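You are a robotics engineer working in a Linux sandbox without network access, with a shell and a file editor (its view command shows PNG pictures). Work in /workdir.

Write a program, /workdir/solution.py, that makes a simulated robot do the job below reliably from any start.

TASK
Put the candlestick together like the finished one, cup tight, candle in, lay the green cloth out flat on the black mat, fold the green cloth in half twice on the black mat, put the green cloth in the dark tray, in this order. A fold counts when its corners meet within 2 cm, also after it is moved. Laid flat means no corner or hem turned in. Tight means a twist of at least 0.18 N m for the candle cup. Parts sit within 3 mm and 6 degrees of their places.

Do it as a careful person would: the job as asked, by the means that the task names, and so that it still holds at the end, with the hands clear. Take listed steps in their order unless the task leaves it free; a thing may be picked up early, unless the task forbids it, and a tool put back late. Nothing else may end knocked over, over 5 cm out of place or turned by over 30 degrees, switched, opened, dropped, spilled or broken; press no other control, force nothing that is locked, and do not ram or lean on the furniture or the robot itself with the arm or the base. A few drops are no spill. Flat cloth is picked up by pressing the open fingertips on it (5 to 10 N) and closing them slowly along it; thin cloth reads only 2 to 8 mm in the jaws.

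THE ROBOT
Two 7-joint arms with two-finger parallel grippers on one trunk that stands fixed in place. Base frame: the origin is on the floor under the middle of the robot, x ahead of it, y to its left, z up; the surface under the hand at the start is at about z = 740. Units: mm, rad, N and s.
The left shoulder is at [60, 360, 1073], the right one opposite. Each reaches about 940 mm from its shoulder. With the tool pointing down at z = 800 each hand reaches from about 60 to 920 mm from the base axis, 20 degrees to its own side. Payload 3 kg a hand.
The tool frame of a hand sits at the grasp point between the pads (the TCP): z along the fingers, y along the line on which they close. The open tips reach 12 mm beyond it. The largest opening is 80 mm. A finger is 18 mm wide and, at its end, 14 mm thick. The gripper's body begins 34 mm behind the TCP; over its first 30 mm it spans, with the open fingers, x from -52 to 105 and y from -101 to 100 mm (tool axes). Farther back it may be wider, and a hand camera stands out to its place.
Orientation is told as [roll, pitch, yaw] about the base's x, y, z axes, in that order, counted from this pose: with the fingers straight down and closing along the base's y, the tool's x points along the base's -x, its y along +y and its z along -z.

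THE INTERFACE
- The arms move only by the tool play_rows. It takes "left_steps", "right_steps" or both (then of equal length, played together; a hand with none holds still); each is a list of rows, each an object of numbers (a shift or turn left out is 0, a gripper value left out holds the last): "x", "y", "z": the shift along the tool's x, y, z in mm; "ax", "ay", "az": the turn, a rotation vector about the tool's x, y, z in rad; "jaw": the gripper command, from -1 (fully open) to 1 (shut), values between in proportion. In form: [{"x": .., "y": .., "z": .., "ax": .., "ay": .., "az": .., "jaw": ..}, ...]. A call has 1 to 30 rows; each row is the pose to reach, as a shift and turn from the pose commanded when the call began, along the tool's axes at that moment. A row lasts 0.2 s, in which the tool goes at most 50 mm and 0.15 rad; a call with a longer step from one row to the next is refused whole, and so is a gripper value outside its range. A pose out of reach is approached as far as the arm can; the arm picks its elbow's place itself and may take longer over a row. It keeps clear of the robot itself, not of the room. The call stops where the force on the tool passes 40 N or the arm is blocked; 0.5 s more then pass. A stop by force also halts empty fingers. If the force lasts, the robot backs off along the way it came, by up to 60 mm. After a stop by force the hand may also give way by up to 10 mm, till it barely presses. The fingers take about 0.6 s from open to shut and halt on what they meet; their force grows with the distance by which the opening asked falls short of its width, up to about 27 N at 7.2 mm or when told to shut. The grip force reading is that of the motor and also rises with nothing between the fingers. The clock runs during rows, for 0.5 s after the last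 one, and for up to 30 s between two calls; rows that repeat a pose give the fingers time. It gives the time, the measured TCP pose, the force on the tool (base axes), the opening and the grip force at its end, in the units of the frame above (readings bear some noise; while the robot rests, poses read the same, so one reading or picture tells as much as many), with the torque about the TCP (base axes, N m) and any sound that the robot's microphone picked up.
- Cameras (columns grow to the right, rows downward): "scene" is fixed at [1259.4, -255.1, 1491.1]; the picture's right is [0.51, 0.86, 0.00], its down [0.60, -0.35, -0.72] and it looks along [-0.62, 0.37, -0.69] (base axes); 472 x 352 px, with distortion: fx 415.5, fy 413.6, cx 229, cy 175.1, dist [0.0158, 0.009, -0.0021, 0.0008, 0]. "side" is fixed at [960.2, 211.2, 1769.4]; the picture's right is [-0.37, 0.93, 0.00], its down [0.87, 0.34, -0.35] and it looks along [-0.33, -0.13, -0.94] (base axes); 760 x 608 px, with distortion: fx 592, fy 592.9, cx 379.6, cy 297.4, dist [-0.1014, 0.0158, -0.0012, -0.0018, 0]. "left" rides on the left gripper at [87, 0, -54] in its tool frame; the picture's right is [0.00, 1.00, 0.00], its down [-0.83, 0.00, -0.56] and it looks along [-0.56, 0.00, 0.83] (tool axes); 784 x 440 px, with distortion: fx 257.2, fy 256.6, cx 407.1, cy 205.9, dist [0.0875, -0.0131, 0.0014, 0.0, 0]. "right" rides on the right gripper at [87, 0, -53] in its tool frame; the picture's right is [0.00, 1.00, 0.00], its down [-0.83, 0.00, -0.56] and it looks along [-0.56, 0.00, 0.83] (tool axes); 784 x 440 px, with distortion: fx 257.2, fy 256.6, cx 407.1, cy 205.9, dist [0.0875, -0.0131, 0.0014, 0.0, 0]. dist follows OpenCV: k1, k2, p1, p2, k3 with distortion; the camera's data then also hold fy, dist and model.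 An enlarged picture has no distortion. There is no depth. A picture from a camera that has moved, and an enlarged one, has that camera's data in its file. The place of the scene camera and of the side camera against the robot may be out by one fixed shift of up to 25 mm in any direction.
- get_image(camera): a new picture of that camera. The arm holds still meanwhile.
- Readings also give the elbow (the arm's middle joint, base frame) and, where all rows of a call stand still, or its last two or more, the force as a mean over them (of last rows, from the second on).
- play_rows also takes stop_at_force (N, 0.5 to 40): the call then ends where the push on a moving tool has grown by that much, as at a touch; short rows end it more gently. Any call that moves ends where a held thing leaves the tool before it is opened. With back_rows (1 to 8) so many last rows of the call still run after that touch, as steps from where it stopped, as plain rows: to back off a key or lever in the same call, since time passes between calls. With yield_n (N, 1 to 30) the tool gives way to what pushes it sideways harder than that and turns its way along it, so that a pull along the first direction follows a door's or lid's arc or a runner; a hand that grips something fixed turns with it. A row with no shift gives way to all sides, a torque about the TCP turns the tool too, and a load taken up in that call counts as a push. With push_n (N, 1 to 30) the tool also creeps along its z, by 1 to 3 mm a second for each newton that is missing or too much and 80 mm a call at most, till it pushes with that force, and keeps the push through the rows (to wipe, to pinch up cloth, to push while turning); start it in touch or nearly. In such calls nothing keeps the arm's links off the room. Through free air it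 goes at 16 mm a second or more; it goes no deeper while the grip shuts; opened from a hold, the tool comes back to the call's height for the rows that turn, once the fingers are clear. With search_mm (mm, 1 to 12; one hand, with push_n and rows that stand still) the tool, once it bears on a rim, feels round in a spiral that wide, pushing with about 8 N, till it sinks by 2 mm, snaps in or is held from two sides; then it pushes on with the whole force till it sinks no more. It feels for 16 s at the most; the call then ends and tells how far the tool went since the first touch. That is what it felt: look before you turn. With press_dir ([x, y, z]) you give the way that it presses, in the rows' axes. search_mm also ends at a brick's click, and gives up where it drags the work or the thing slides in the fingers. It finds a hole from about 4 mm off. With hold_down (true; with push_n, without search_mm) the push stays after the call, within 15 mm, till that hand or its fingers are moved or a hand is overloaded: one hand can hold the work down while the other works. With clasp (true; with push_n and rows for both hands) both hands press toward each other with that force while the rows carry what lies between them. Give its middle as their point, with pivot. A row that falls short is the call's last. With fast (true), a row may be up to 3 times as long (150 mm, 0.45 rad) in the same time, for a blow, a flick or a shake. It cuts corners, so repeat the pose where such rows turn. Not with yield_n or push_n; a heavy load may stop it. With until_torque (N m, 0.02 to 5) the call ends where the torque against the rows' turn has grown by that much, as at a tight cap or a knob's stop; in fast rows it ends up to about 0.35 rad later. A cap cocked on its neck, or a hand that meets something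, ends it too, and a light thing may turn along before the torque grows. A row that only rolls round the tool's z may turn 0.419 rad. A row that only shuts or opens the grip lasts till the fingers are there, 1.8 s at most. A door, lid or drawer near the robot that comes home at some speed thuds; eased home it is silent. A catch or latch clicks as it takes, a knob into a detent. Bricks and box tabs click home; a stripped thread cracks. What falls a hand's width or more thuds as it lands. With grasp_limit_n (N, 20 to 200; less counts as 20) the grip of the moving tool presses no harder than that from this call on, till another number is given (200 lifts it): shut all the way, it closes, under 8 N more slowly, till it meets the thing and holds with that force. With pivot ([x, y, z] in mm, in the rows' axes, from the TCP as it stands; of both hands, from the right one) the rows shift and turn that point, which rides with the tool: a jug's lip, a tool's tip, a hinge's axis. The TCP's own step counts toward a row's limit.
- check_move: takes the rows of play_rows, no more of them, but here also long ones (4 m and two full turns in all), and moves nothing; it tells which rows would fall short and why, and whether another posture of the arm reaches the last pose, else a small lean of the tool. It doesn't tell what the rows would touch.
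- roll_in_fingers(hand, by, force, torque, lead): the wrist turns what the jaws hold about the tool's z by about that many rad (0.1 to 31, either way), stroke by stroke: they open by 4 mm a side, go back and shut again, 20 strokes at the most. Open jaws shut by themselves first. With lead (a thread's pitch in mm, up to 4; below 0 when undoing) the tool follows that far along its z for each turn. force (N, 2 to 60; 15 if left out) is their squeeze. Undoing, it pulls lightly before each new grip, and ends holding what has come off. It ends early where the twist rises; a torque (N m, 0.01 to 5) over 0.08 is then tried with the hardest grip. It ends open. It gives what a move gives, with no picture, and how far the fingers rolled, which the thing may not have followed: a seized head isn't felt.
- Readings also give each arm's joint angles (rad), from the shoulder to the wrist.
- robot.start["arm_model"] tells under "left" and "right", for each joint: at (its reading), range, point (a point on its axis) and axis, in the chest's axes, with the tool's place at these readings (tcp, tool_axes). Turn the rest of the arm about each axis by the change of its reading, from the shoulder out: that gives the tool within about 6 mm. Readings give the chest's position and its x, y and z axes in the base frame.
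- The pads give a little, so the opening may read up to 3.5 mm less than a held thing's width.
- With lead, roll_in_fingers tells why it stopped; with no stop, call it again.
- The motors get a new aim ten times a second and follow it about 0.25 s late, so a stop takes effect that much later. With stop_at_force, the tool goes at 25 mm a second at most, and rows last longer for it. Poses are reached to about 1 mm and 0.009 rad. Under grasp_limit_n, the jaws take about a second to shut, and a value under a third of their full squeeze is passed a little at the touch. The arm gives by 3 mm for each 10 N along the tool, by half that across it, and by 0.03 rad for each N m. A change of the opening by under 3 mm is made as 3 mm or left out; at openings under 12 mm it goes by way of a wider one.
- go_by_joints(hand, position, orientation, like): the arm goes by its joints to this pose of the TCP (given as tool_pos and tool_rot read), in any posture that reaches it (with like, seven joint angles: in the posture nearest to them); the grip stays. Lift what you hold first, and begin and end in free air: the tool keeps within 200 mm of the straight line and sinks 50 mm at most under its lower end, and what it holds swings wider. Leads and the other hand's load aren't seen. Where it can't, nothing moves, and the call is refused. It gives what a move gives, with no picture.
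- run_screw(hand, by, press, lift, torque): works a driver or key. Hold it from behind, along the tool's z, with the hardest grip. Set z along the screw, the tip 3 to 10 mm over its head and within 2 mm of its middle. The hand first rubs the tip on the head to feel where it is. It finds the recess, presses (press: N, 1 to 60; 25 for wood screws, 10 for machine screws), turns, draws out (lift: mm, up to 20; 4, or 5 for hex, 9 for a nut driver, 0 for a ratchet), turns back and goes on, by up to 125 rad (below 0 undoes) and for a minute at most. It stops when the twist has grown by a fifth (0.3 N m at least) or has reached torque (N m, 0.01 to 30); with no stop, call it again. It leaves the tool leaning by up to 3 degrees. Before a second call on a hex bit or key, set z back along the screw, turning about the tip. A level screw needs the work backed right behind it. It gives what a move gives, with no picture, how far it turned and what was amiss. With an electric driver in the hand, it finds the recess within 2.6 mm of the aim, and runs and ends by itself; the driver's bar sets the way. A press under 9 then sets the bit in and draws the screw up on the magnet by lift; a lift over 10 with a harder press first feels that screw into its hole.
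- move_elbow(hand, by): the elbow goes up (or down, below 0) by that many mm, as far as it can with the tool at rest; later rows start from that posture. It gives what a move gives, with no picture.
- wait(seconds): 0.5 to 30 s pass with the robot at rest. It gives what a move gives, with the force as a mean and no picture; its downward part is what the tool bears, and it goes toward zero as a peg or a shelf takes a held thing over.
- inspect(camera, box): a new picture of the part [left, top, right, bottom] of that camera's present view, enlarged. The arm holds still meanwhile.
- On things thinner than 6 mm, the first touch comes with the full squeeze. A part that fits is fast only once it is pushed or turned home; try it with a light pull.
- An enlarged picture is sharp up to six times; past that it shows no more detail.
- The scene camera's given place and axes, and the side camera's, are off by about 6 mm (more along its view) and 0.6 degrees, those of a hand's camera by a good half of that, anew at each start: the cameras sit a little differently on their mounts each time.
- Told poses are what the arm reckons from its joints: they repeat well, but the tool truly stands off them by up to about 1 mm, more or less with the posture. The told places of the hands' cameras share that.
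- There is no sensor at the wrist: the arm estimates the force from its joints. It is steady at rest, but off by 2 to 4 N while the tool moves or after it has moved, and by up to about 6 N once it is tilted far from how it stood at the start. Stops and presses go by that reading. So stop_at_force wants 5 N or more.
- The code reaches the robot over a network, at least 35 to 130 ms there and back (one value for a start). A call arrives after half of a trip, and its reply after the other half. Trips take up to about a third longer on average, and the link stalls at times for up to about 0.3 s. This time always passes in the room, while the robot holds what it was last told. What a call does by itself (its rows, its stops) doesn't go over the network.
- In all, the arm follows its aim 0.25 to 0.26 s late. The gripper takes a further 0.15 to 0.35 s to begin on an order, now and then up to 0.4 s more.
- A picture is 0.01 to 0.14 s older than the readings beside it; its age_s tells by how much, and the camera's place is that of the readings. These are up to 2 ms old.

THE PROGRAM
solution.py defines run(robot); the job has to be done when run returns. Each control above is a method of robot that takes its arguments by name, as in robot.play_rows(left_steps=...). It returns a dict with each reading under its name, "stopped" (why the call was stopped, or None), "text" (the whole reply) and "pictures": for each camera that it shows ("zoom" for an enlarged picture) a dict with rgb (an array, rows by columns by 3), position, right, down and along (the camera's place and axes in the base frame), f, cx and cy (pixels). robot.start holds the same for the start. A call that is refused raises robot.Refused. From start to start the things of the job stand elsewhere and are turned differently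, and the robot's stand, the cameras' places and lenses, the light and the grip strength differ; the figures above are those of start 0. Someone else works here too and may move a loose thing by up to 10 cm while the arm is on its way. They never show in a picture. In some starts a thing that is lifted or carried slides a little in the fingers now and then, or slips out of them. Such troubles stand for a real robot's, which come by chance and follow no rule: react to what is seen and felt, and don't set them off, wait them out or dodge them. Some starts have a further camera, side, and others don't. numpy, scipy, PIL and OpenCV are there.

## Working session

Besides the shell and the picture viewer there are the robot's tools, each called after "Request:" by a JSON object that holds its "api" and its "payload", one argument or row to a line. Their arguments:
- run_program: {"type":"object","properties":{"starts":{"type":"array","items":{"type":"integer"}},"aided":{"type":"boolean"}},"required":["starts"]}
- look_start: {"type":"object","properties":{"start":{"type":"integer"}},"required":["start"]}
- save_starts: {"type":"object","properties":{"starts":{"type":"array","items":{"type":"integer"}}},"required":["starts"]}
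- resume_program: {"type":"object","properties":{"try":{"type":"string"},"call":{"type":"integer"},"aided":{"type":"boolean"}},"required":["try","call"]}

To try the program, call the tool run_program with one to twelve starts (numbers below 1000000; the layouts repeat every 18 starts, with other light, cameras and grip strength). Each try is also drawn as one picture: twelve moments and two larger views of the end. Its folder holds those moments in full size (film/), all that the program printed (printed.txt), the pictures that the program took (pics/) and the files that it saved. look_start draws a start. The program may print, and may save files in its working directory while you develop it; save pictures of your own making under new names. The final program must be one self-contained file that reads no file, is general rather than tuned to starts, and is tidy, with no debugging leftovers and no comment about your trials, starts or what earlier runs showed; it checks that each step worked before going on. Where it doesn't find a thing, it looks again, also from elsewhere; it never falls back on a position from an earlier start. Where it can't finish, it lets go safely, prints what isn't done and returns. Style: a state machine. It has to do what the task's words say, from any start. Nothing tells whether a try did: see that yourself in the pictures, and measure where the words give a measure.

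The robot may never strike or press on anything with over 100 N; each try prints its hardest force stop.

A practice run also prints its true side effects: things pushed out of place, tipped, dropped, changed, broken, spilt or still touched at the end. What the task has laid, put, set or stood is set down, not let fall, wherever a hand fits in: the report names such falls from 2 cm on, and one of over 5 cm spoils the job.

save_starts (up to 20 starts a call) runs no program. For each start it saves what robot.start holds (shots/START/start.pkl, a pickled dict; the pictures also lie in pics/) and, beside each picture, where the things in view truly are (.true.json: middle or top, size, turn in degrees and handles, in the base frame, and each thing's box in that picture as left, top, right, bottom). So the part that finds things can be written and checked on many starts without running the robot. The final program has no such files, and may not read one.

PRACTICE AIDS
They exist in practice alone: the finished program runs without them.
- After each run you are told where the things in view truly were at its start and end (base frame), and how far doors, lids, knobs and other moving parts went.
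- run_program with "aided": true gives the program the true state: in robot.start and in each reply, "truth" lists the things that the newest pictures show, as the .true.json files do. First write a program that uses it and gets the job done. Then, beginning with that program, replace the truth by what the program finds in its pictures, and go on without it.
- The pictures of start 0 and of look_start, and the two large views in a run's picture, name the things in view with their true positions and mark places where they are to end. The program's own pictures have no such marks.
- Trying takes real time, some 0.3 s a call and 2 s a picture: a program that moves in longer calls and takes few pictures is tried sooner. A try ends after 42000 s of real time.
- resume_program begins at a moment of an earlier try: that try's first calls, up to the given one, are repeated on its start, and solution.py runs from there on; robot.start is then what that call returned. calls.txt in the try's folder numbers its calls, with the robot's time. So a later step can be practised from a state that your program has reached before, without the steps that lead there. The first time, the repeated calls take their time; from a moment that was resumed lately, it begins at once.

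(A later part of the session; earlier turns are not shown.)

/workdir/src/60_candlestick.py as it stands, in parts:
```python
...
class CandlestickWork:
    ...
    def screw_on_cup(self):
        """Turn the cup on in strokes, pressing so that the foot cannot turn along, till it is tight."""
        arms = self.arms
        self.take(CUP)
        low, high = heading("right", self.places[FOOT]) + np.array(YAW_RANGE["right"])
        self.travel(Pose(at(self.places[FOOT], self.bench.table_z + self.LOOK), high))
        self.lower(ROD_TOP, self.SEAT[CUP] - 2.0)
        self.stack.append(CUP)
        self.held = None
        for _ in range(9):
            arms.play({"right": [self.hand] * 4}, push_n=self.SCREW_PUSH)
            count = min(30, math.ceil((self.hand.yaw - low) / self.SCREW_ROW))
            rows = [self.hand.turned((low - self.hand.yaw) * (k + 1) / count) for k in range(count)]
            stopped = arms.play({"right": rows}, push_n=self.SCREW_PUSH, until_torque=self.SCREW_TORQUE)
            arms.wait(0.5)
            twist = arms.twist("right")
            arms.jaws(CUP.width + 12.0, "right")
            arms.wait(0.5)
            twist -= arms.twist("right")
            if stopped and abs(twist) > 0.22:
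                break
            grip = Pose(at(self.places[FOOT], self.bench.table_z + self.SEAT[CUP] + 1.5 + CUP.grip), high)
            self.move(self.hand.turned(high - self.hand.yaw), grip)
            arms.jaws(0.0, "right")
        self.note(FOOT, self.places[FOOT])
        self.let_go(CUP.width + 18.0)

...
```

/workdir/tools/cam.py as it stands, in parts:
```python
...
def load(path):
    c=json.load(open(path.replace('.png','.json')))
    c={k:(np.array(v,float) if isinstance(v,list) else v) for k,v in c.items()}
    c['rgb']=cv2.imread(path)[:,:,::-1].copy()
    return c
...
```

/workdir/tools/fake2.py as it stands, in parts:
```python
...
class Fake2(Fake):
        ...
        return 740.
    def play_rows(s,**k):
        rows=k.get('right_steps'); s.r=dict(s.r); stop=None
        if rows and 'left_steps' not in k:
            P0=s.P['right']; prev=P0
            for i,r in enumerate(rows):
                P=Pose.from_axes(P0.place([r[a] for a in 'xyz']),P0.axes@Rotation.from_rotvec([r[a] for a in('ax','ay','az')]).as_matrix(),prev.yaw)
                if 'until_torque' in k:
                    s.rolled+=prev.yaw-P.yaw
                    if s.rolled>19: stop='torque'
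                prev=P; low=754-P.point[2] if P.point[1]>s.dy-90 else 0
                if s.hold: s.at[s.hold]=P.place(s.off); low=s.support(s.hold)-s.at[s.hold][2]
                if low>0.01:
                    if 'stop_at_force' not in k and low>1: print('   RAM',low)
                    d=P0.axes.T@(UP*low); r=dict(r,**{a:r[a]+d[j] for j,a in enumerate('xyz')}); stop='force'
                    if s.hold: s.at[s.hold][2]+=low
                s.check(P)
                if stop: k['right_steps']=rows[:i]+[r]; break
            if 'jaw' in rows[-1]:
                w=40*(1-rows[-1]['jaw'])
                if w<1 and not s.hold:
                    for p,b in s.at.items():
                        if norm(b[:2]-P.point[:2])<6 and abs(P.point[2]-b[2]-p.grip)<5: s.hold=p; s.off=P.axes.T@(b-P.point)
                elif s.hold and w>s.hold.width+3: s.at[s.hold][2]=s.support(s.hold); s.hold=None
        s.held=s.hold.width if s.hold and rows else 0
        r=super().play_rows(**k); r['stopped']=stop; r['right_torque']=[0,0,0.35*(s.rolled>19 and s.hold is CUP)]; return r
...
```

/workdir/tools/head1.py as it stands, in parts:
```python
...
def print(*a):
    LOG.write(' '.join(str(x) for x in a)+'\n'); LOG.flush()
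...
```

View /workdir/runs/013_start6/film.png

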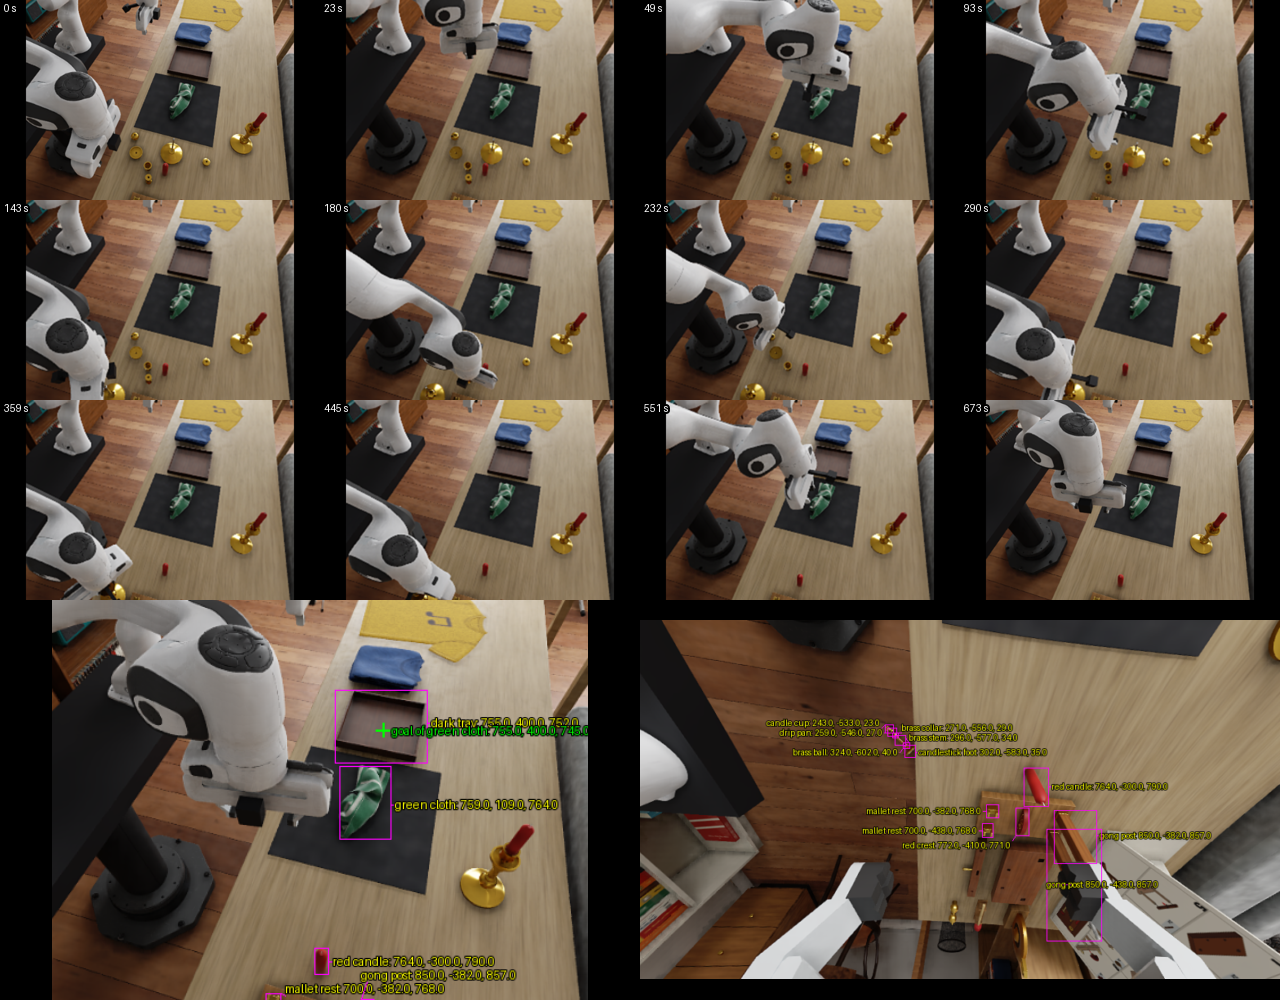

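```bash
cd /workdir/runs; for k in 2 3 4 7 8 9 11 17; do echo "=== start $k"; grep -E "until_torque" 013_start$k/log.txt | sed -E 's/ rt=[0-9]+//; s/play_rows//; s/push_n/p/; s/until_torque/u/; s/\(right hand\): the torque grew.*//' | cut -c1-220; done
```

```text
=== start 2
  #193  {'p': 18.0, 'u': 0.25} t=296.8 |r n30 [606.8, -389.2, 901.2] [0.011, 0.002, -1.857] F[-4.4, 3.1, 16.7] T[-0.05, -0.17, -0.04] w29.5 g25.9
  #208  {'p': 18.0, 'u': 0.25} t=321.9 |r n30 [606.5, -391.5, 898.5] [0.007, -0.002, -1.859] F[-3.1, -0.7, 18.8] T[0.15, 0.05, -0.09] w28.9 g25.8
  #223  {'p': 18.0, 'u': 0.25} t=346.8 |r n30 [607.1, -391.9, 898.4] [0.008, 0.004, -1.854] F[-5.1, -1.7, 18.2] T[0.03, 0.05, -0.1] w29.5 g25.8
  #238  {'p': 18.0, 'u': 0.25} t=371.0 |r n30 [607.1, -392.6, 897.7] [0.009, 0.0, -1.852] F[-1.5, -4.2, 18.2] T[0.27, 0.12, -0.15] w30.1 g26.2
  #253  {'p': 18.0, 'u': 0.25} t=398.1 |r n30 [608.2, -393.1, 898.8] [0.012, -0.003, -1.382] F[-0.7, 0.3, 0.1] T[0.02, 0.11, -0.1] w30.8 g26.2 >> stopped in row 28 
  #266  {'p': 18.0, 'u': 0.25} t=415.0 |r n30 [607.8, -390.2, 899.8] [0.002, 0.012, 2.704] F[-1.3, 0.2, 0.9] T[-0.08, -0.02, -0.07] w29.7 g26.1 >> stopped in row 4 
  #273  {'p': 18.0, 'u': 0.25} t=423.2 |r n30 [608.4, -390.0, 900.1] [-0.002, 0.013, -3.1] F[0.4, -1.6, 1.3] T[-0.1, 0.28, -0.03] w29.2 g25.8 >> stopped in row 3 
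  #280  {'p': 18.0, 'u': 0.25} t=431.3 |r n30 [606.8, -390.5, 897.2] [0.004, 0.004, -3.126] F[-1.6, -0.8, 2.1] T[0.05, -0.15, -0.01] w28.9 g25.8 >> stopped in row 3 
  #287  {'p': 18.0, 'u': 0.25} t=439.5 |r n30 [606.4, -389.0, 895.9] [-0.005, 0.005, -3.128] F[-2.3, 0.7, 1.1] T[-0.15, -0.19, 0.31] w28.1 g26.3 >> stopped in row 3 
=== start 3
  #163  {'p': 18.0, 'u': 0.3} t=232.9 |r n18 [605.4, -290.0, 902.0] [0.002, -0.002, -1.677] F[-2.8, 2.3, 16.3] T[0.19, 0.05, 0.01] w29.9 g38.8
  #178  {'p': 18.0, 'u': 0.3} t=255.8 |r n18 [606.1, -291.5, 898.8] [-0.003, 0.0, -1.676] F[-5.6, 0.4, 20.1] T[0.16, 0.14, 0.03] w28.9 g39.3
  #193  {'p': 18.0, 'u': 0.3} t=280.0 |r n18 [606.2, -292.6, 898.9] [0.0, -0.004, -1.67] F[-2.7, -2.5, 18.8] T[0.02, 0.39, 0.1] w29.9 g39.0
  #208  {'p': 18.0, 'u': 0.3} t=302.5 |r n18 [607.1, -291.4, 899.2] [-0.004, 0.004, 0.779] F[0.6, -0.4, -1.8] T[-0.02, 0.04, 0.07] w30.3 g38.6 >> stopped in row 10 
  #215  {'p': 18.0, 'u': 0.3} t=315.6 |r n18 [606.8, -292.8, 898.2] [-0.002, -0.002, -1.674] F[-4.0, -4.2, 18.5] T[0.09, 0.32, 0.07] w30.3 g38.7
  #230  {'p': 18.0, 'u': 0.3} t=336.1 |r n18 [607.6, -289.7, 900.2] [-0.005, 0.005, 1.278] F[-0.4, 1.2, -1.5] T[0.04, -0.24, -0.01] w30.3 g39.3 >> stopped in row 9 
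  #237  {'p': 18.0, 'u': 0.3} t=345.4 |r n18 [608.2, -293.7, 899.2] [0.002, 0.009, 2.871] F[-1.9, 0.5, -0.7] T[0.11, 0.13, 0.03] w30.6 g39.1 >> stopped in row 3 
  #244  {'p': 18.0, 'u': 0.3} t=353.7 |r n18 [608.1, -291.2, 898.1] [0.0, 0.005, 2.934] F[-3.1, 0.1, 0.8] T[0.08, -0.24, 0.05] w29.2 g39.0 >> stopped in row 4 
  #251  {'p': 18.0, 'u': 0.3} t=367.0 |r n18 [608.2, -290.9, 898.4] [0.007, 0.0, -1.665] F[0.2, 0.3, 16.2] T[-0.05, -0.15, 0.24] w29.6 g39.2
=== start 4
  #189  {'p': 12.0, 'u': 0.25} t=262.7 |r n18 [606.0, -388.9, 902.1] [0.002, 0.0, -1.853] F[-4.3, -2.1, 8.8] T[0.14, -0.13, 0.14] w29.2 g30.1
  #204  {'p': 12.0, 'u': 0.25} t=284.4 |r n18 [605.7, -390.4, 899.8] [0.003, 0.0, -1.853] F[-4.1, -0.3, 12.2] T[0.13, 0.3, 0.25] w29.6 g30.2
  #219  {'p': 12.0, 'u': 0.25} t=308.6 |r n18 [606.1, -390.4, 899.6] [0.003, -0.002, -1.854] F[-2.3, -0.2, 13.2] T[0.17, 0.26, 0.07] w30.4 g30.2
  #234  {'p': 12.0, 'u': 0.25} t=332.4 |r n18 [605.8, -391.3, 899.2] [0.004, 0.0, -1.855] F[-1.9, -1.5, 11.0] T[-0.17, 0.12, 0.04] w30.4 g30.0
  #249  {'p': 12.0, 'u': 0.25} t=353.7 |r n18 [606.8, -389.7, 899.3] [0.0, 0.0, -1.845] F[0.5, -2.3, 10.8] T[0.28, 0.1, 0.3] w30.4 g30.1
  #264  {'p': 12.0, 'u': 0.25} t=374.2 |r n18 [607.4, -391.2, 899.1] [-0.005, -0.002, 1.271] F[-2.6, -0.5, 3.1] T[0.2, 0.13, 0.13] w29.6 g30.0 >> stopped in row 8 
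  #271  {'p': 12.0, 'u': 0.25} t=383.0 |r n18 [606.9, -390.2, 899.8] [-0.002, 0.01, 2.747] F[0.7, -2.1, 1.2] T[0.15, 0.02, 0.2] w29.2 g29.6 >> stopped in row 3 
  #278  {'p': 12.0, 'u': 0.25} t=396.9 |r n18 [607.6, -390.3, 897.8] [0.007, 0.002, -1.847] F[-0.9, -2.6, 12.9] T[0.04, 0.09, 0.38] w29.6 g30.1
  #293  {'p': 12.0, 'u': 0.25} t=420.6 |r n18 [607.3, -390.4, 898.2] [0.005, -0.002, -1.843] F[0.2, -0.1, 12.7] T[-0.23, -0.07, 0.36] w29.2 g29.8
=== start 7
  #169  {'p': 12.0, 'u': 0.25} t=255.2 |r n18 [606.4, -390.7, 901.4] [0.002, -0.004, -1.85] F[-3.4, -0.5, 10.0] T[-0.13, 0.04, -0.11] w30.0 g23.6
  #184  {'p': 12.0, 'u': 0.25} t=279.4 |r n18 [606.2, -391.8, 898.9] [0.005, -0.005, -1.243] F[0.2, 0.9, 0.8] T[-0.23, 0.3, 0.0] w30.0 g23.1 >> stopped in row 18 
  #197  {'p': 12.0, 'u': 0.25} t=296.0 |r n18 [605.6, -391.0, 900.3] [0.002, 0.003, 2.374] F[-0.3, -0.5, 1.3] T[0.02, 0.09, 0.16] w30.3 g23.9 >> stopped in row 4 
  #204  {'p': 12.0, 'u': 0.25} t=309.6 |r n18 [606.5, -391.2, 899.2] [-0.002, 0.0, -1.853] F[-3.5, -1.3, 12.2] T[-0.16, 0.15, -0.09] w28.9 g24.0
  #219  {'p': 12.0, 'u': 0.25} t=328.5 |r n18 [606.4, -390.9, 900.2] [-0.003, 0.002, 3.096] F[-0.8, -0.4, 1.3] T[-0.18, 0.29, 0.05] w30.0 g23.1 >> stopped in row 3 
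  #226  {'p': 12.0, 'u': 0.25} t=342.1 |r n18 [606.6, -391.0, 898.9] [0.0, -0.004, -1.855] F[-1.4, 0.4, 12.5] T[-0.18, 0.5, -0.01] w30.7 g22.8
  #241  {'p': 12.0, 'u': 0.25} t=365.4 |r n18 [607.0, -390.7, 899.1] [0.002, -0.005, -1.052] F[-0.5, 3.2, 1.5] T[-0.34, -0.19, -0.08] w30.3 g23.8 >> stopped in row 16 
  #253  {'p': 12.0, 'u': 0.25} t=380.4 |r n18 [606.9, -392.1, 900.5] [0.005, 0.009, -3.086] F[0.5, -0.4, 0.6] T[-0.01, 0.09, 0.1] w30.7 g23.9 >> stopped in row 2 
  #260  {'p': 12.0, 'u': 0.25} t=388.4 |r n18 [606.8, -388.1, 899.8] [0.0, 0.005, -3.114] F[-0.5, -0.1, 1.8] T[-0.17, 0.05, 0.12] w30.3 g23.5 >> stopped in row 2 
=== start 8
  #171  {'p': 18.0, 'u': 0.25} t=270.4 |r n30 [599.9, -387.1, 901.6] [0.0, -0.003, -1.853] F[-4.7, 2.0, 17.1] T[-0.04, 0.38, -0.12] w30.4 g43.0
  #186  {'p': 18.0, 'u': 0.25} t=294.9 |r n30 [599.6, -388.5, 899.8] [0.002, -0.004, -1.852] F[-5.7, -2.6, 20.0] T[0.08, 0.45, -0.12] w30.4 g43.4
  #201  {'p': 18.0, 'u': 0.25} t=319.9 |r n30 [600.2, -388.7, 899.0] [0.0, -0.004, -1.852] F[-6.7, -1.0, 19.8] T[-0.1, 0.22, -0.05] w30.0 g43.8
  #216  {'p': 18.0, 'u': 0.25} t=346.6 |r n30 [600.3, -388.5, 899.2] [0.004, -0.002, -1.853] F[-4.5, -1.3, 16.9] T[0.0, 0.27, -0.05] w29.4 g42.8
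  #231  {'p': 18.0, 'u': 0.25} t=372.8 |r n30 [601.4, -389.7, 898.4] [0.002, 0.0, -1.258] F[-1.0, -0.7, 0.3] T[0.04, -0.01, 0.02] w29.4 g43.0 >> stopped in row 28 
  #244  {'p': 18.0, 'u': 0.25} t=388.7 |r n30 [600.4, -387.5, 900.3] [0.003, 0.011, -3.04] F[-0.5, 1.4, -0.7] T[0.15, -0.07, 0.05] w30.0 g43.5 >> stopped in row 2 
  #251  {'p': 18.0, 'u': 0.25} t=396.7 |r n30 [600.5, -387.3, 900.0] [0.0, 0.003, -3.14] F[-2.2, -1.0, -1.1] T[0.21, -0.11, -0.04] w30.0 g43.0 >> stopped in row 3 
  #258  {'p': 18.0, 'u': 0.25} t=404.7 |r n30 [602.3, -387.7, 900.5] [-0.007, 0.01, 3.028] F[-1.7, 0.0, 0.4] T[0.14, 0.03, 0.18] w30.4 g43.3 >> stopped in row 3 
  #265  {'p': 18.0, 'u': 0.25} t=412.8 |r n30 [601.7, -385.6, 900.3] [0.004, 0.011, 3.124] F[-2.0, 0.4, -1.1] T[-0.02, -0.03, -0.02] w29.6 g43.1 >> stopped in row 3 
=== start 9
  #167  {'p': 18.0, 'u': 0.3} t=265.7 |r n18 [607.9, -388.6, 902.3] [0.004, 0.0, -1.852] F[-4.0, 1.4, 15.8] T[0.1, 0.04, 0.02] w29.0 g24.3
  #182  {'p': 18.0, 'u': 0.3} t=288.8 |r n18 [608.1, -389.6, 898.7] [0.007, 0.002, -1.85] F[-4.8, 0.4, 18.4] T[0.27, -0.05, 0.02] w29.3 g24.4
  #197  {'p': 18.0, 'u': 0.3} t=314.4 |r n18 [607.6, -391.0, 899.5] [0.009, 0.002, -1.852] F[-3.2, -2.7, 17.1] T[0.27, 0.18, 0.02] w30.0 g24.4
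  #212  {'p': 18.0, 'u': 0.3} t=336.8 |r n18 [608.1, -390.5, 899.8] [0.007, 0.001, -1.855] F[-3.5, -1.9, 18.3] T[0.14, 0.03, 0.01] w30.7 g24.0
  #227  {'p': 18.0, 'u': 0.3} t=359.5 |r n18 [608.1, -390.2, 900.2] [0.009, -0.002, -1.608] F[-1.2, -0.7, 1.2] T[0.3, 0.09, 0.13] w30.5 g24.0 >> stopped in row 18 
  #241  {'p': 18.0, 'u': 0.3} t=377.9 |r n18 [608.9, -390.9, 895.3] [-0.002, 0.009, 2.555] F[2.0, -0.7, -0.8] T[0.32, 0.25, 0.03] w28.6 g24.0 >> stopped in row 4 
  #248  {'p': 18.0, 'u': 0.3} t=386.9 |r n18 [607.7, -389.7, 896.8] [0.002, 0.005, 2.951] F[2.7, -0.6, 1.6] T[0.3, 0.28, 0.14] w28.8 g24.5 >> stopped in row 3 
  #255  {'p': 18.0, 'u': 0.3} t=395.1 |r n18 [608.5, -389.0, 901.5] [0.002, 0.003, -3.131] F[-1.0, -1.9, 0.9] T[0.21, -0.05, 0.07] w31.0 g24.2 >> stopped in row 2 
  #262  {'p': 18.0, 'u': 0.3} t=403.4 |r n18 [609.3, -390.8, 901.4] [0.004, 0.016, 3.091] F[-0.2, -3.1, 1.4] T[0.22, 0.05, -0.07] w29.3 g23.9 >> stopped in row 3 
=== start 11
  #175  {'p': 18.0, 'u': 0.25} t=275.6 |r n30 [603.9, -394.9, 903.1] [0.0, 0.002, -1.871] F[-5.4, -0.1, 17.1] T[0.04, 0.46, 0.16] w30.8 g33.7
  #190  {'p': 18.0, 'u': 0.25} t=299.9 |r n30 [604.6, -395.7, 899.4] [0.005, -0.003, -1.863] F[-4.7, 0.1, 20.9] T[0.29, 0.33, -0.02] w30.0 g34.1
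  #205  {'p': 18.0, 'u': 0.25} t=318.6 |r n30 [603.8, -394.6, 900.6] [0.003, 0.009, 2.869] F[-0.5, 0.0, 0.0] T[0.13, 0.01, 0.03] w29.4 g34.1 >> stopped in row 3 
  #212  {'p': 18.0, 'u': 0.25} t=332.2 |r n30 [605.2, -396.1, 899.8] [0.002, 0.0, -1.864] F[-5.5, 3.9, 17.5] T[0.06, 0.12, -0.03] w30.4 g34.2
  #227  {'p': 18.0, 'u': 0.25} t=356.6 |r n30 [605.1, -397.2, 899.9] [0.004, 0.0, -1.865] F[-5.0, -4.4, 18.3] T[0.25, 0.03, -0.06] w30.2 g33.9
  #242  {'p': 18.0, 'u': 0.25} t=379.8 |r n30 [606.6, -397.6, 899.4] [0.003, -0.005, -1.185] F[-4.1, 0.6, 2.0] T[0.12, -0.06, 0.08] w30.0 g34.1 >> stopped in row 28 
  #255  {'p': 18.0, 'u': 0.25} t=395.9 |r n30 [604.1, -394.5, 901.6] [-0.014, 0.002, 3.032] F[-0.2, 0.5, 0.3] T[0.13, 0.12, -0.04] w29.1 g34.3 >> stopped in row 2 
  #262  {'p': 18.0, 'u': 0.25} t=403.8 |r n30 [606.7, -397.0, 900.7] [0.003, 0.011, 3.076] F[-2.0, 1.8, 1.0] T[0.13, -0.05, -0.06] w30.2 g33.9 >> stopped in row 3 
  #269  {'p': 18.0, 'u': 0.25} t=411.4 |r n30 [606.5, -393.8, 900.3] [0.003, 0.012, -3.135] F[-2.5, 1.2, 1.8] T[-0.31, -0.09, 0.17] w30.0 g34.4 >> stopped in row 3 
=== start 17
  #186  {'p': 18.0, 'u': 0.25} t=279.3 |r n30 [605.4, -391.2, 901.7] [-0.006, 0.001, -1.855] F[-2.9, -4.8, 13.5] T[0.16, 0.19, -0.09] w30.5 g41.9
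  #201  {'p': 18.0, 'u': 0.25} t=302.9 |r n30 [605.4, -392.5, 899.3] [-0.002, -0.004, -1.861] F[-2.5, -5.7, 18.2] T[0.11, 0.42, 0.07] w30.4 g42.2
  #216  {'p': 18.0, 'u': 0.25} t=321.6 |r n30 [605.4, -391.2, 899.3] [-0.002, 0.0, 2.913] F[-3.1, 0.9, 2.6] T[-0.17, -0.24, 0.02] w30.1 g41.9 >> stopped in row 3 
  #223  {'p': 18.0, 'u': 0.25} t=337.3 |r n30 [606.0, -391.3, 898.6] [-0.002, -0.002, -1.857] F[-1.3, -2.4, 17.9] T[0.11, 0.53, -0.15] w30.2 g42.1
  #238  {'p': 18.0, 'u': 0.25} t=361.4 |r n30 [605.9, -392.6, 898.9] [-0.003, 0.0, -1.857] F[-4.4, -5.4, 21.3] T[0.21, 0.29, -0.19] w30.6 g42.1
  #253  {'p': 18.0, 'u': 0.25} t=387.8 |r n30 [607.3, -392.2, 899.3] [-0.003, 0.0, -0.649] F[0.8, -1.3, 2.5] T[-0.2, 0.28, -0.06] w30.4 g42.0 >> stopped in row 24 
  #264  {'p': 18.0, 'u': 0.25} t=401.3 |r n30 [606.8, -391.6, 900.0] [0.005, 0.009, 2.941] F[1.8, -3.7, -1.0] T[0.28, 0.21, -0.15] w29.3 g42.1 >> stopped in row 3 
  #271  {'p': 18.0, 'u': 0.25} t=408.9 |r n30 [606.5, -391.0, 899.8] [0.0, 0.003, -3.061] F[-0.1, -1.3, 1.3] T[-0.03, 0.09, -0.09] w30.8 g41.8 >> stopped in row 2 
  #278  {'p': 18.0, 'u': 0.25} t=416.6 |r n30 [607.0, -391.2, 899.6] [0.003, 0.007, -3.067] F[-1.3, -3.4, -0.4] T[0.09, 0.07, 0.12] w30.6 g41.3 >> stopped in row 2 
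```

```bash
cd /workdir/runs; cat 013_start2/calls.txt | tail -5 | cut -c1-200; ls 013_start2; sed -n '/< lower t=.* 13[0-9]/,/pick candle/p' 013_start2/log.txt | sed -E 's/ rt=[0-9]+//' | cut -c1-200 | tail -22
```

```text
320 478.7 s play_rows
321 479.9 s play_rows
322 482.3 s play_rows
323 482.4 s inspect
324 482.5 s get_image
calls.txt
film
film.png
log.txt
pics
printed.txt
solution.py
  #275 play_rows {} t=425.6 |r n1 [608.4, -390.0, 900.0] [-0.002, 0.013, -3.1] F[0.3, 0.1, 1.3] T[-0.18, 0.3, -0.05] w41.2 g0.1
  #276 wait {'seconds': 0.5} t=426.6
  #277 play_rows {} t=427.7 |r n2 [604.6, -390.9, 900.1] [0.002, -0.003, -2.983] F[-0.3, -0.6, 0.1] T[-0.06, 0.09, -0.05] w41.2 g0.0
  #278 play_rows {} t=428.9 |r n1 [604.7, -390.8, 900.2] [0.004, -0.003, -2.983] F[-0.6, 0.6, 0.0] T[-0.11, 0.0, -0.09] w29.2 g25.8
  #279 play_rows {'push_n': 18.0} t=430.3 |r n4 [605.3, -390.9, 900.3] [0.002, 0.005, -2.983] F[-7.9, 0.4, 16.2] T[0.14, 0.01, -0.16] w29.2 g26.0
  #280 play_rows {'push_n': 18.0, 'until_torque': 0.25} t=431.3 |r n30 [606.8, -390.5, 897.2] [0.004, 0.004, -3.126] F[-1.6, -0.8, 2.1] T[0.05, -0.15, -0.01] w28.9 g25.8 >> stopped in row 3 (right han
  #281 wait {'seconds': 0.5} t=432.4
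  #282 play_rows {} t=433.6 |r n1 [606.7, -390.4, 897.2] [0.005, 0.004, -3.127] F[-1.7, 0.0, 1.7] T[0.05, -0.1, -0.11] w40.9 g0.0
  #283 wait {'seconds': 0.5} t=434.8
  #284 play_rows {} t=435.8 |r n2 [605.5, -390.7, 900.7] [-0.002, -0.002, -2.988] F[-0.4, -0.5, 1.3] T[0.09, 0.08, -0.06] w40.9 g0.1
  #285 play_rows {} t=437.0 |r n1 [605.5, -391.2, 900.7] [-0.004, -0.002, -2.99] F[-0.5, -2.1, 0.9] T[0.07, 0.08, 0.02] w28.9 g26.5
  #286 play_rows {'push_n': 18.0} t=438.4 |r n4 [605.8, -391.0, 897.7] [0.002, 0.007, -2.993] F[-5.2, -1.9, 14.5] T[0.06, -0.05, -0.18] w28.6 g25.9
  #287 play_rows {'push_n': 18.0, 'until_torque': 0.25} t=439.5 |r n30 [606.4, -389.0, 895.9] [-0.005, 0.005, -3.128] F[-2.3, 0.7, 1.1] T[-0.15, -0.19, 0.31] w28.1 g26.3 >> stopped in row 3 (right han
  #288 wait {'seconds': 0.5} t=440.6
  #289 play_rows {} t=441.8 |r n1 [607.2, -389.5, 895.8] [-0.005, 0.007, -3.13] F[-1.5, -0.1, -0.1] T[0.02, -0.06, 0.15] w41.1 g0.1
  #290 wait {'seconds': 0.5} t=442.9
  #291 play_rows {} t=443.9 |r n2 [605.5, -391.2, 900.9] [0.002, 0.0, -2.997] F[0.0, 0.4, 0.1] T[-0.05, 0.15, -0.02] w41.1 g0.0
  #292 play_rows {} t=445.1 |r n1 [605.1, -391.1, 900.6] [0.002, 0.0, -2.995] F[-1.0, 1.0, 0.4] T[-0.11, 0.08, 0.01] w26.6 g25.9
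  #293 play_rows {} t=446.3 |r n1 [605.3, -391.3, 900.8] [0.002, 0.0, -2.995] F[0.2, 0.1, 0.4] T[-0.07, 0.08, -0.05] w47.5 g0.1
  #294 play_rows {} t=447.3 |r n2 [605.0, -391.1, 930.5] [0.0, 0.0, -2.997] F[-1.4, -0.7, -0.5] T[0.03, -0.17, -0.16] w47.5 g0.0
  #295 play_rows {} t=448.1 |r n1 [604.9, -391.7, 955.0] [0.0, 0.0, -2.997] F[-0.4, -0.1, -0.6] T[-0.04, 0.15, -0.01] w47.5 g0.0
> pick candle
```

```bash
cd /workdir; python - <<'E'
import json,glob
f=sorted(glob.glob('shots/2/pics/*scene*.true.json'))[0]
d=json.load(open(f))
for t in (d if isinstance(d,list) else d.get('things',d)):
    if any(k in t['name'] for k in('cand','brass','pan','cloth')): print(t)
E
grep -h -o "heard: [a-z, ]*" runs/013_start*/log.txt | sort | uniq -c; ls runs | sed 's/_start.*//' | uniq -c; grep -h "SIGHT" runs/013_start2/log.txt | cut -c1-150
```

```text
{'name': 'candlestick foot', 'centre': [761.0, -153.0, 810.0], 'size': [92.0, 92.0, 141.0], 'yaw': -91.0, 'tilt': 0, 'foot_top_z': [740.0, 881.0], 'box': [147, 119, 174, 159]}
{'name': 'brass ball', 'centre': [630.0, -135.0, 753.0], 'size': [36.0, 34.0, 26.0], 'yaw': -76.0, 'tilt': 0, 'foot_top_z': [740.0, 766.0], 'box': [187, 126, 198, 136]}
{'name': 'brass stem', 'centre': [751.0, -245.0, 765.0], 'size': [24.0, 23.0, 50.0], 'yaw': -60.0, 'tilt': 0, 'foot_top_z': [740.0, 790.0], 'box': [143, 121, 152, 136]}
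{'name': 'brass collar', 'centre': [903.0, -138.0, 748.0], 'size': [29.0, 28.0, 16.0], 'yaw': -90.0, 'tilt': 0, 'foot_top_z': [740.0, 756.0], 'box': [123, 167, 133, 176]}
{'name': 'drip pan', 'centre': [645.0, -265.0, 748.0], 'size': [54.0, 51.0, 17.0], 'yaw': -109.0, 'tilt': 0, 'foot_top_z': [740.0, 757.0], 'box': [161, 109, 176, 121]}
{'name': 'red candle', 'centre': [841.0, -257.0, 790.0], 'size': [21.0, 21.0, 100.0], 'yaw': -95.0, 'tilt': 0, 'foot_top_z': [740.0, 840.0], 'box': [115, 122, 129, 147]}
{'name': 'candle cup', 'centre': [920.0, -277.0, 758.0], 'size': [31.0, 29.0, 36.0], 'yaw': -178.0, 'tilt': 0, 'foot_top_z': [740.0, 776.0], 'box': [95, 142, 106, 154]}
{'name': 'green cloth', 'centre': [759.0, 109.0, 764.0], 'corners': [[746.0, -4.0, 750.0], [810.0, 224.0, 747.0], [726.0, 224.0, 752.0], [735.0, -6.0, 757.0]], 'top_z': 807.0, 'own_corners': [[753.0, 122.0, 743.0], [726.0, 14.0, 744.0], [723.0, 123.0, 762.0], [767.0, 234.0, 743.0]], 'lies_open': 0.2, 'box': [188, 165, 242, 227]}
      2 heard: thud 
      1 heard: thud, thud
      1 002
      2 003
      1 004
      6 005
      6 006
     12 007
      1 008
     12 009
      1 010
     12 011
     12 012
     12 013
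SIGHT 33 foot 0 z955 yaw1.55 fit 0.82 at 759.89 -152.01 moved -0.78 1.04 truth [761.0, -153.0, 810.0] 0
SIGHT 36 foot 0 z905 yaw1.55 fit 0.80 at 760.11 -152.01 moved 0.22 0.00 truth [761.0, -153.0, 810.0] 0
SIGHT 47 foot 0 z955 yaw1.55 fit 0.78 at 604.41 -389.55 moved -1.04 0.26 truth [605.0, -391.0, 810.0] 0
SIGHT 51 foot 0 z955 yaw-1.59 fit 0.86 at 605.84 -391.50 moved 1.43 -1.94 truth [605.0, -391.0, 810.0] 0
SIGHT 54 ball 0 z955 yaw-1.42 fit 0.94 at 629.53 -133.54 moved -0.13 0.65 truth [630.0, -135.0, 753.0] 0
SIGHT 57 ball 0 z790 yaw-1.42 fit 0.93 at 629.16 -133.99 moved -0.37 -0.44 truth [630.0, -135.0, 753.0] 0
SIGHT 62 foot 0 z955 yaw-1.42 fit 0.85 at 605.13 -390.52 moved 0.00 0.00 truth [605.0, -391.0, 810.0] 0
SIGHT 66 foot 0 z909 yaw-1.42 fit 0.88 at 605.13 -390.69 moved 0.00 -0.17 truth [605.0, -391.0, 810.0] 0
SIGHT 73 stem 1 z955 yaw-1.12 fit 0.93 at 750.62 -244.11 moved 0.00 0.00 truth [751.0, -245.0, 765.0] 0
SIGHT 76 stem 1 z814 yaw-1.12 fit 0.95 at 750.25 -244.18 moved -0.37 -0.07 truth [751.0, -245.0, 765.0] 0
SIGHT 84 foot 1 z955 yaw-1.12 fit 0.86 at 605.26 -390.65 moved 0.13 -0.13 truth [605.0, -391.0, 810.0] 0
SIGHT 86 foot 1 z938 yaw-1.12 fit 0.87 at 604.92 -390.65 moved -0.33 0.00 truth [605.0, -391.0, 810.0] 0
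SIGHT 94 collar 2 z1060 yaw2.95 fit 0.90 at 902.24 -136.95 moved 0.78 0.65 truth [903.0, -138.0, 748.0] 0
SIGHT 97 collar 2 z780 yaw2.95 fit 0.91 at 902.39 -137.39 moved 0.15 -0.44 truth [903.0, -138.0, 748.0] 0
SIGHT 109 collar 2 z955 yaw2.88 fit 0.92 at 735.37 -180.01 moved -0.26 0.00 truth [736.0, -180.0, 748.0] 0
SIGHT 112 collar 2 z780 yaw2.88 fit 0.96 at 735.52 -180.16 moved 0.15 -0.15 truth [736.0, -180.0, 748.0] 0
SIGHT 117 foot 2 z955 yaw2.88 fit 0.78 at 605.26 -391.04 moved 0.00 -0.39 truth [605.0, -391.0, 810.0] 0
SIGHT 119 foot 2 z906 yaw2.88 fit 0.79 at 605.09 -391.21 moved -0.17 -0.17 truth [605.0, -391.0, 810.0] 0
SIGHT 126 drip pan 3 z955 yaw3.29 fit 0.95 at 644.43 -264.48 moved 0.39 0.13 truth [645.0, -265.0, 748.0] 0
SIGHT 129 drip pan 3 z781 yaw3.29 fit 0.95 at 644.50 -264.55 moved 0.07 -0.07 truth [645.0, -265.0, 748.0] 0
SIGHT 134 foot 3 z955 yaw3.29 fit 0.77 at 605.39 -391.04 moved 0.13 0.00 truth [605.0, -391.0, 810.0] 0
SIGHT 137 foot 3 z907 yaw3.29 fit 0.77 at 605.39 -391.04 moved 0.00 0.00 truth [605.0, -391.0, 810.0] 0
SIGHT 144 candle 4 z955 yaw2.75 fit 0.79 at 839.32 -256.20 moved -1.56 0.65 truth [841.0, -257.0, 790.0] 0
SIGHT 147 candle 4 z864 yaw2.75 fit 0.73 at 836.95 -255.31 moved -2.37 0.89 truth [841.0, -257.0, 790.0] 0
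SIGHT 160 cup 4 z1060 yaw0.30 fit 0.71 at 918.29 -276.17 moved 0.00 0.26 truth [920.0, -277.0, 758.0] 0
SIGHT 163 cup 4 z800 yaw0.30 fit 0.72 at 917.10 -277.13 moved -1.19 -0.96 truth [920.0, -277.0, 758.0] 0
SIGHT 175 cup 4 z955 yaw-0.05 fit 0.66 at 705.56 -214.87 moved 0.13 0.65 truth [707.0, -215.0, 758.0] 0
SIGHT 178 cup 4 z800 yaw-0.05 fit 0.73 at 705.26 -215.24 moved -0.30 -0.37 truth [707.0, -215.0, 758.0] 0
SIGHT 185 foot 4 z955 yaw3.29 fit 0.67 at 605.26 -390.91 moved -0.13 0.13 truth [605.0, -391.0, 810.0] 0
SIGHT 190 foot 4 z919 yaw3.29 fit 0.66 at 605.76 -390.91 moved 0.50 0.00 truth [605.0, -391.0, 810.0] 0
SIGHT 298 candle 5 z955 yaw3.27 fit 0.79 at 755.90 -265.07 moved 0.13 -0.26 truth [757.0, -266.0, 790.0] 0
SIGHT 301 candle 5 z864 yaw3.26 fit 0.70 at 755.68 -265.37 moved -0.22 -0.30 truth [757.0, -266.0, 790.0] 0
SIGHT 306 foot 5 z1007 yaw3.26 fit 0.68 at 618.87 -388.45 moved 13.61 2.46 truth [619.0, -389.0, 810.0] 0
SIGHT 308 foot 5 z1007 yaw3.26 fit 0.61 at 619.39 -388.71 moved 0.52 -0.26 truth [619.0, -389.0, 810.0] 0
SIGHT 310 foot 5 z997 yaw3.26 fit 0.66 at 619.22 -388.71 moved -0.17 0.00 truth [619.0, -389.0, 810.0] 0
```

```bash
cd /workdir; grep -l -r "roll_in_fingers" runs/*/calls.txt; for d in $(grep -l -r "roll_in_fingers" runs/*/calls.txt | head -3); do dd=$(dirname $d); echo $dd; grep -h -E "roll_in|until_torque" $dd/log.txt $dd/printed.txt 2>/dev/null | cut -c1-600 | head -8; done
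```

```text
runs/006_start16/calls.txt
runs/006_start16
```

```bash
cd /workdir; ls runs/006_start16; grep -n "roll_in" runs/006_start16/calls.txt; cat runs/006_start16/printed.txt | cut -c1-700 | tail -30; sed -n '/roll_in_fingers/,+25p' runs/006_start16/solution.py | tail -60
```

```text
calls.txt
film
film.png
log.txt
pics
printed.txt
solution.py
138:138 226.2 s roll_in_fingers
140:140 293.1 s roll_in_fingers
142:142 361.7 s roll_in_fingers
    b.show(b.r.roll_in_fingers(hand=h,by=31,lead=1.0,torque=0.25),[h]); truth()
    b.show(b.r.roll_in_fingers(hand=h,by=31,lead=1.0,torque=0.25),[h]); truth()
    b.show(b.r.roll_in_fingers(hand=h,by=31,lead=1.0,torque=0.25),[h]); truth()
    leave(48)
def cloth(b,k):
    h='left'
    b.move('right',[560,-260,1060],tool(0))
    P,yaw={4:([728,130,757],-0.8),5:([727,128,757],-1.2),7:([728,129,760],-0.8),8:([729,131,765],-0.8)}[k]
    b.move(h,[P[0],P[1],840],tool(yaw),w=40)
    b.move(h,P,tool(yaw),step=15); shut(b,h)
    b.move(h,[730,120,900],tool(yaw),step=30)
    for y in {4:(0,-1.2,1.2),5:(0.6,-0.6,-1.8),7:(0.3,-0.9,-2.1),8:(0.9,-0.3,-1.5)}[k]:
        b.move(h,[640,0,1150],tool(y)); b.move(h,[615,-40,1130],tool(y))
        b.move(h,[835,240,775],tool(y),step=30)
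        b.move('right',[630,0,1020],tool(0))
        c=b.pic('right'); b.zoom(c,'right',[720,90,742],420)
        b.move('right',[560,-260,1060],tool(0))
def run(robot):
    b=Bot(robot); k=which(robot)
    try:
        if k==2: geometry(b)
        elif k in(1,16): stick(b,k)
        else: cloth(b,k)
    except Exception:
        import traceback; print(traceback.format_exc())
```

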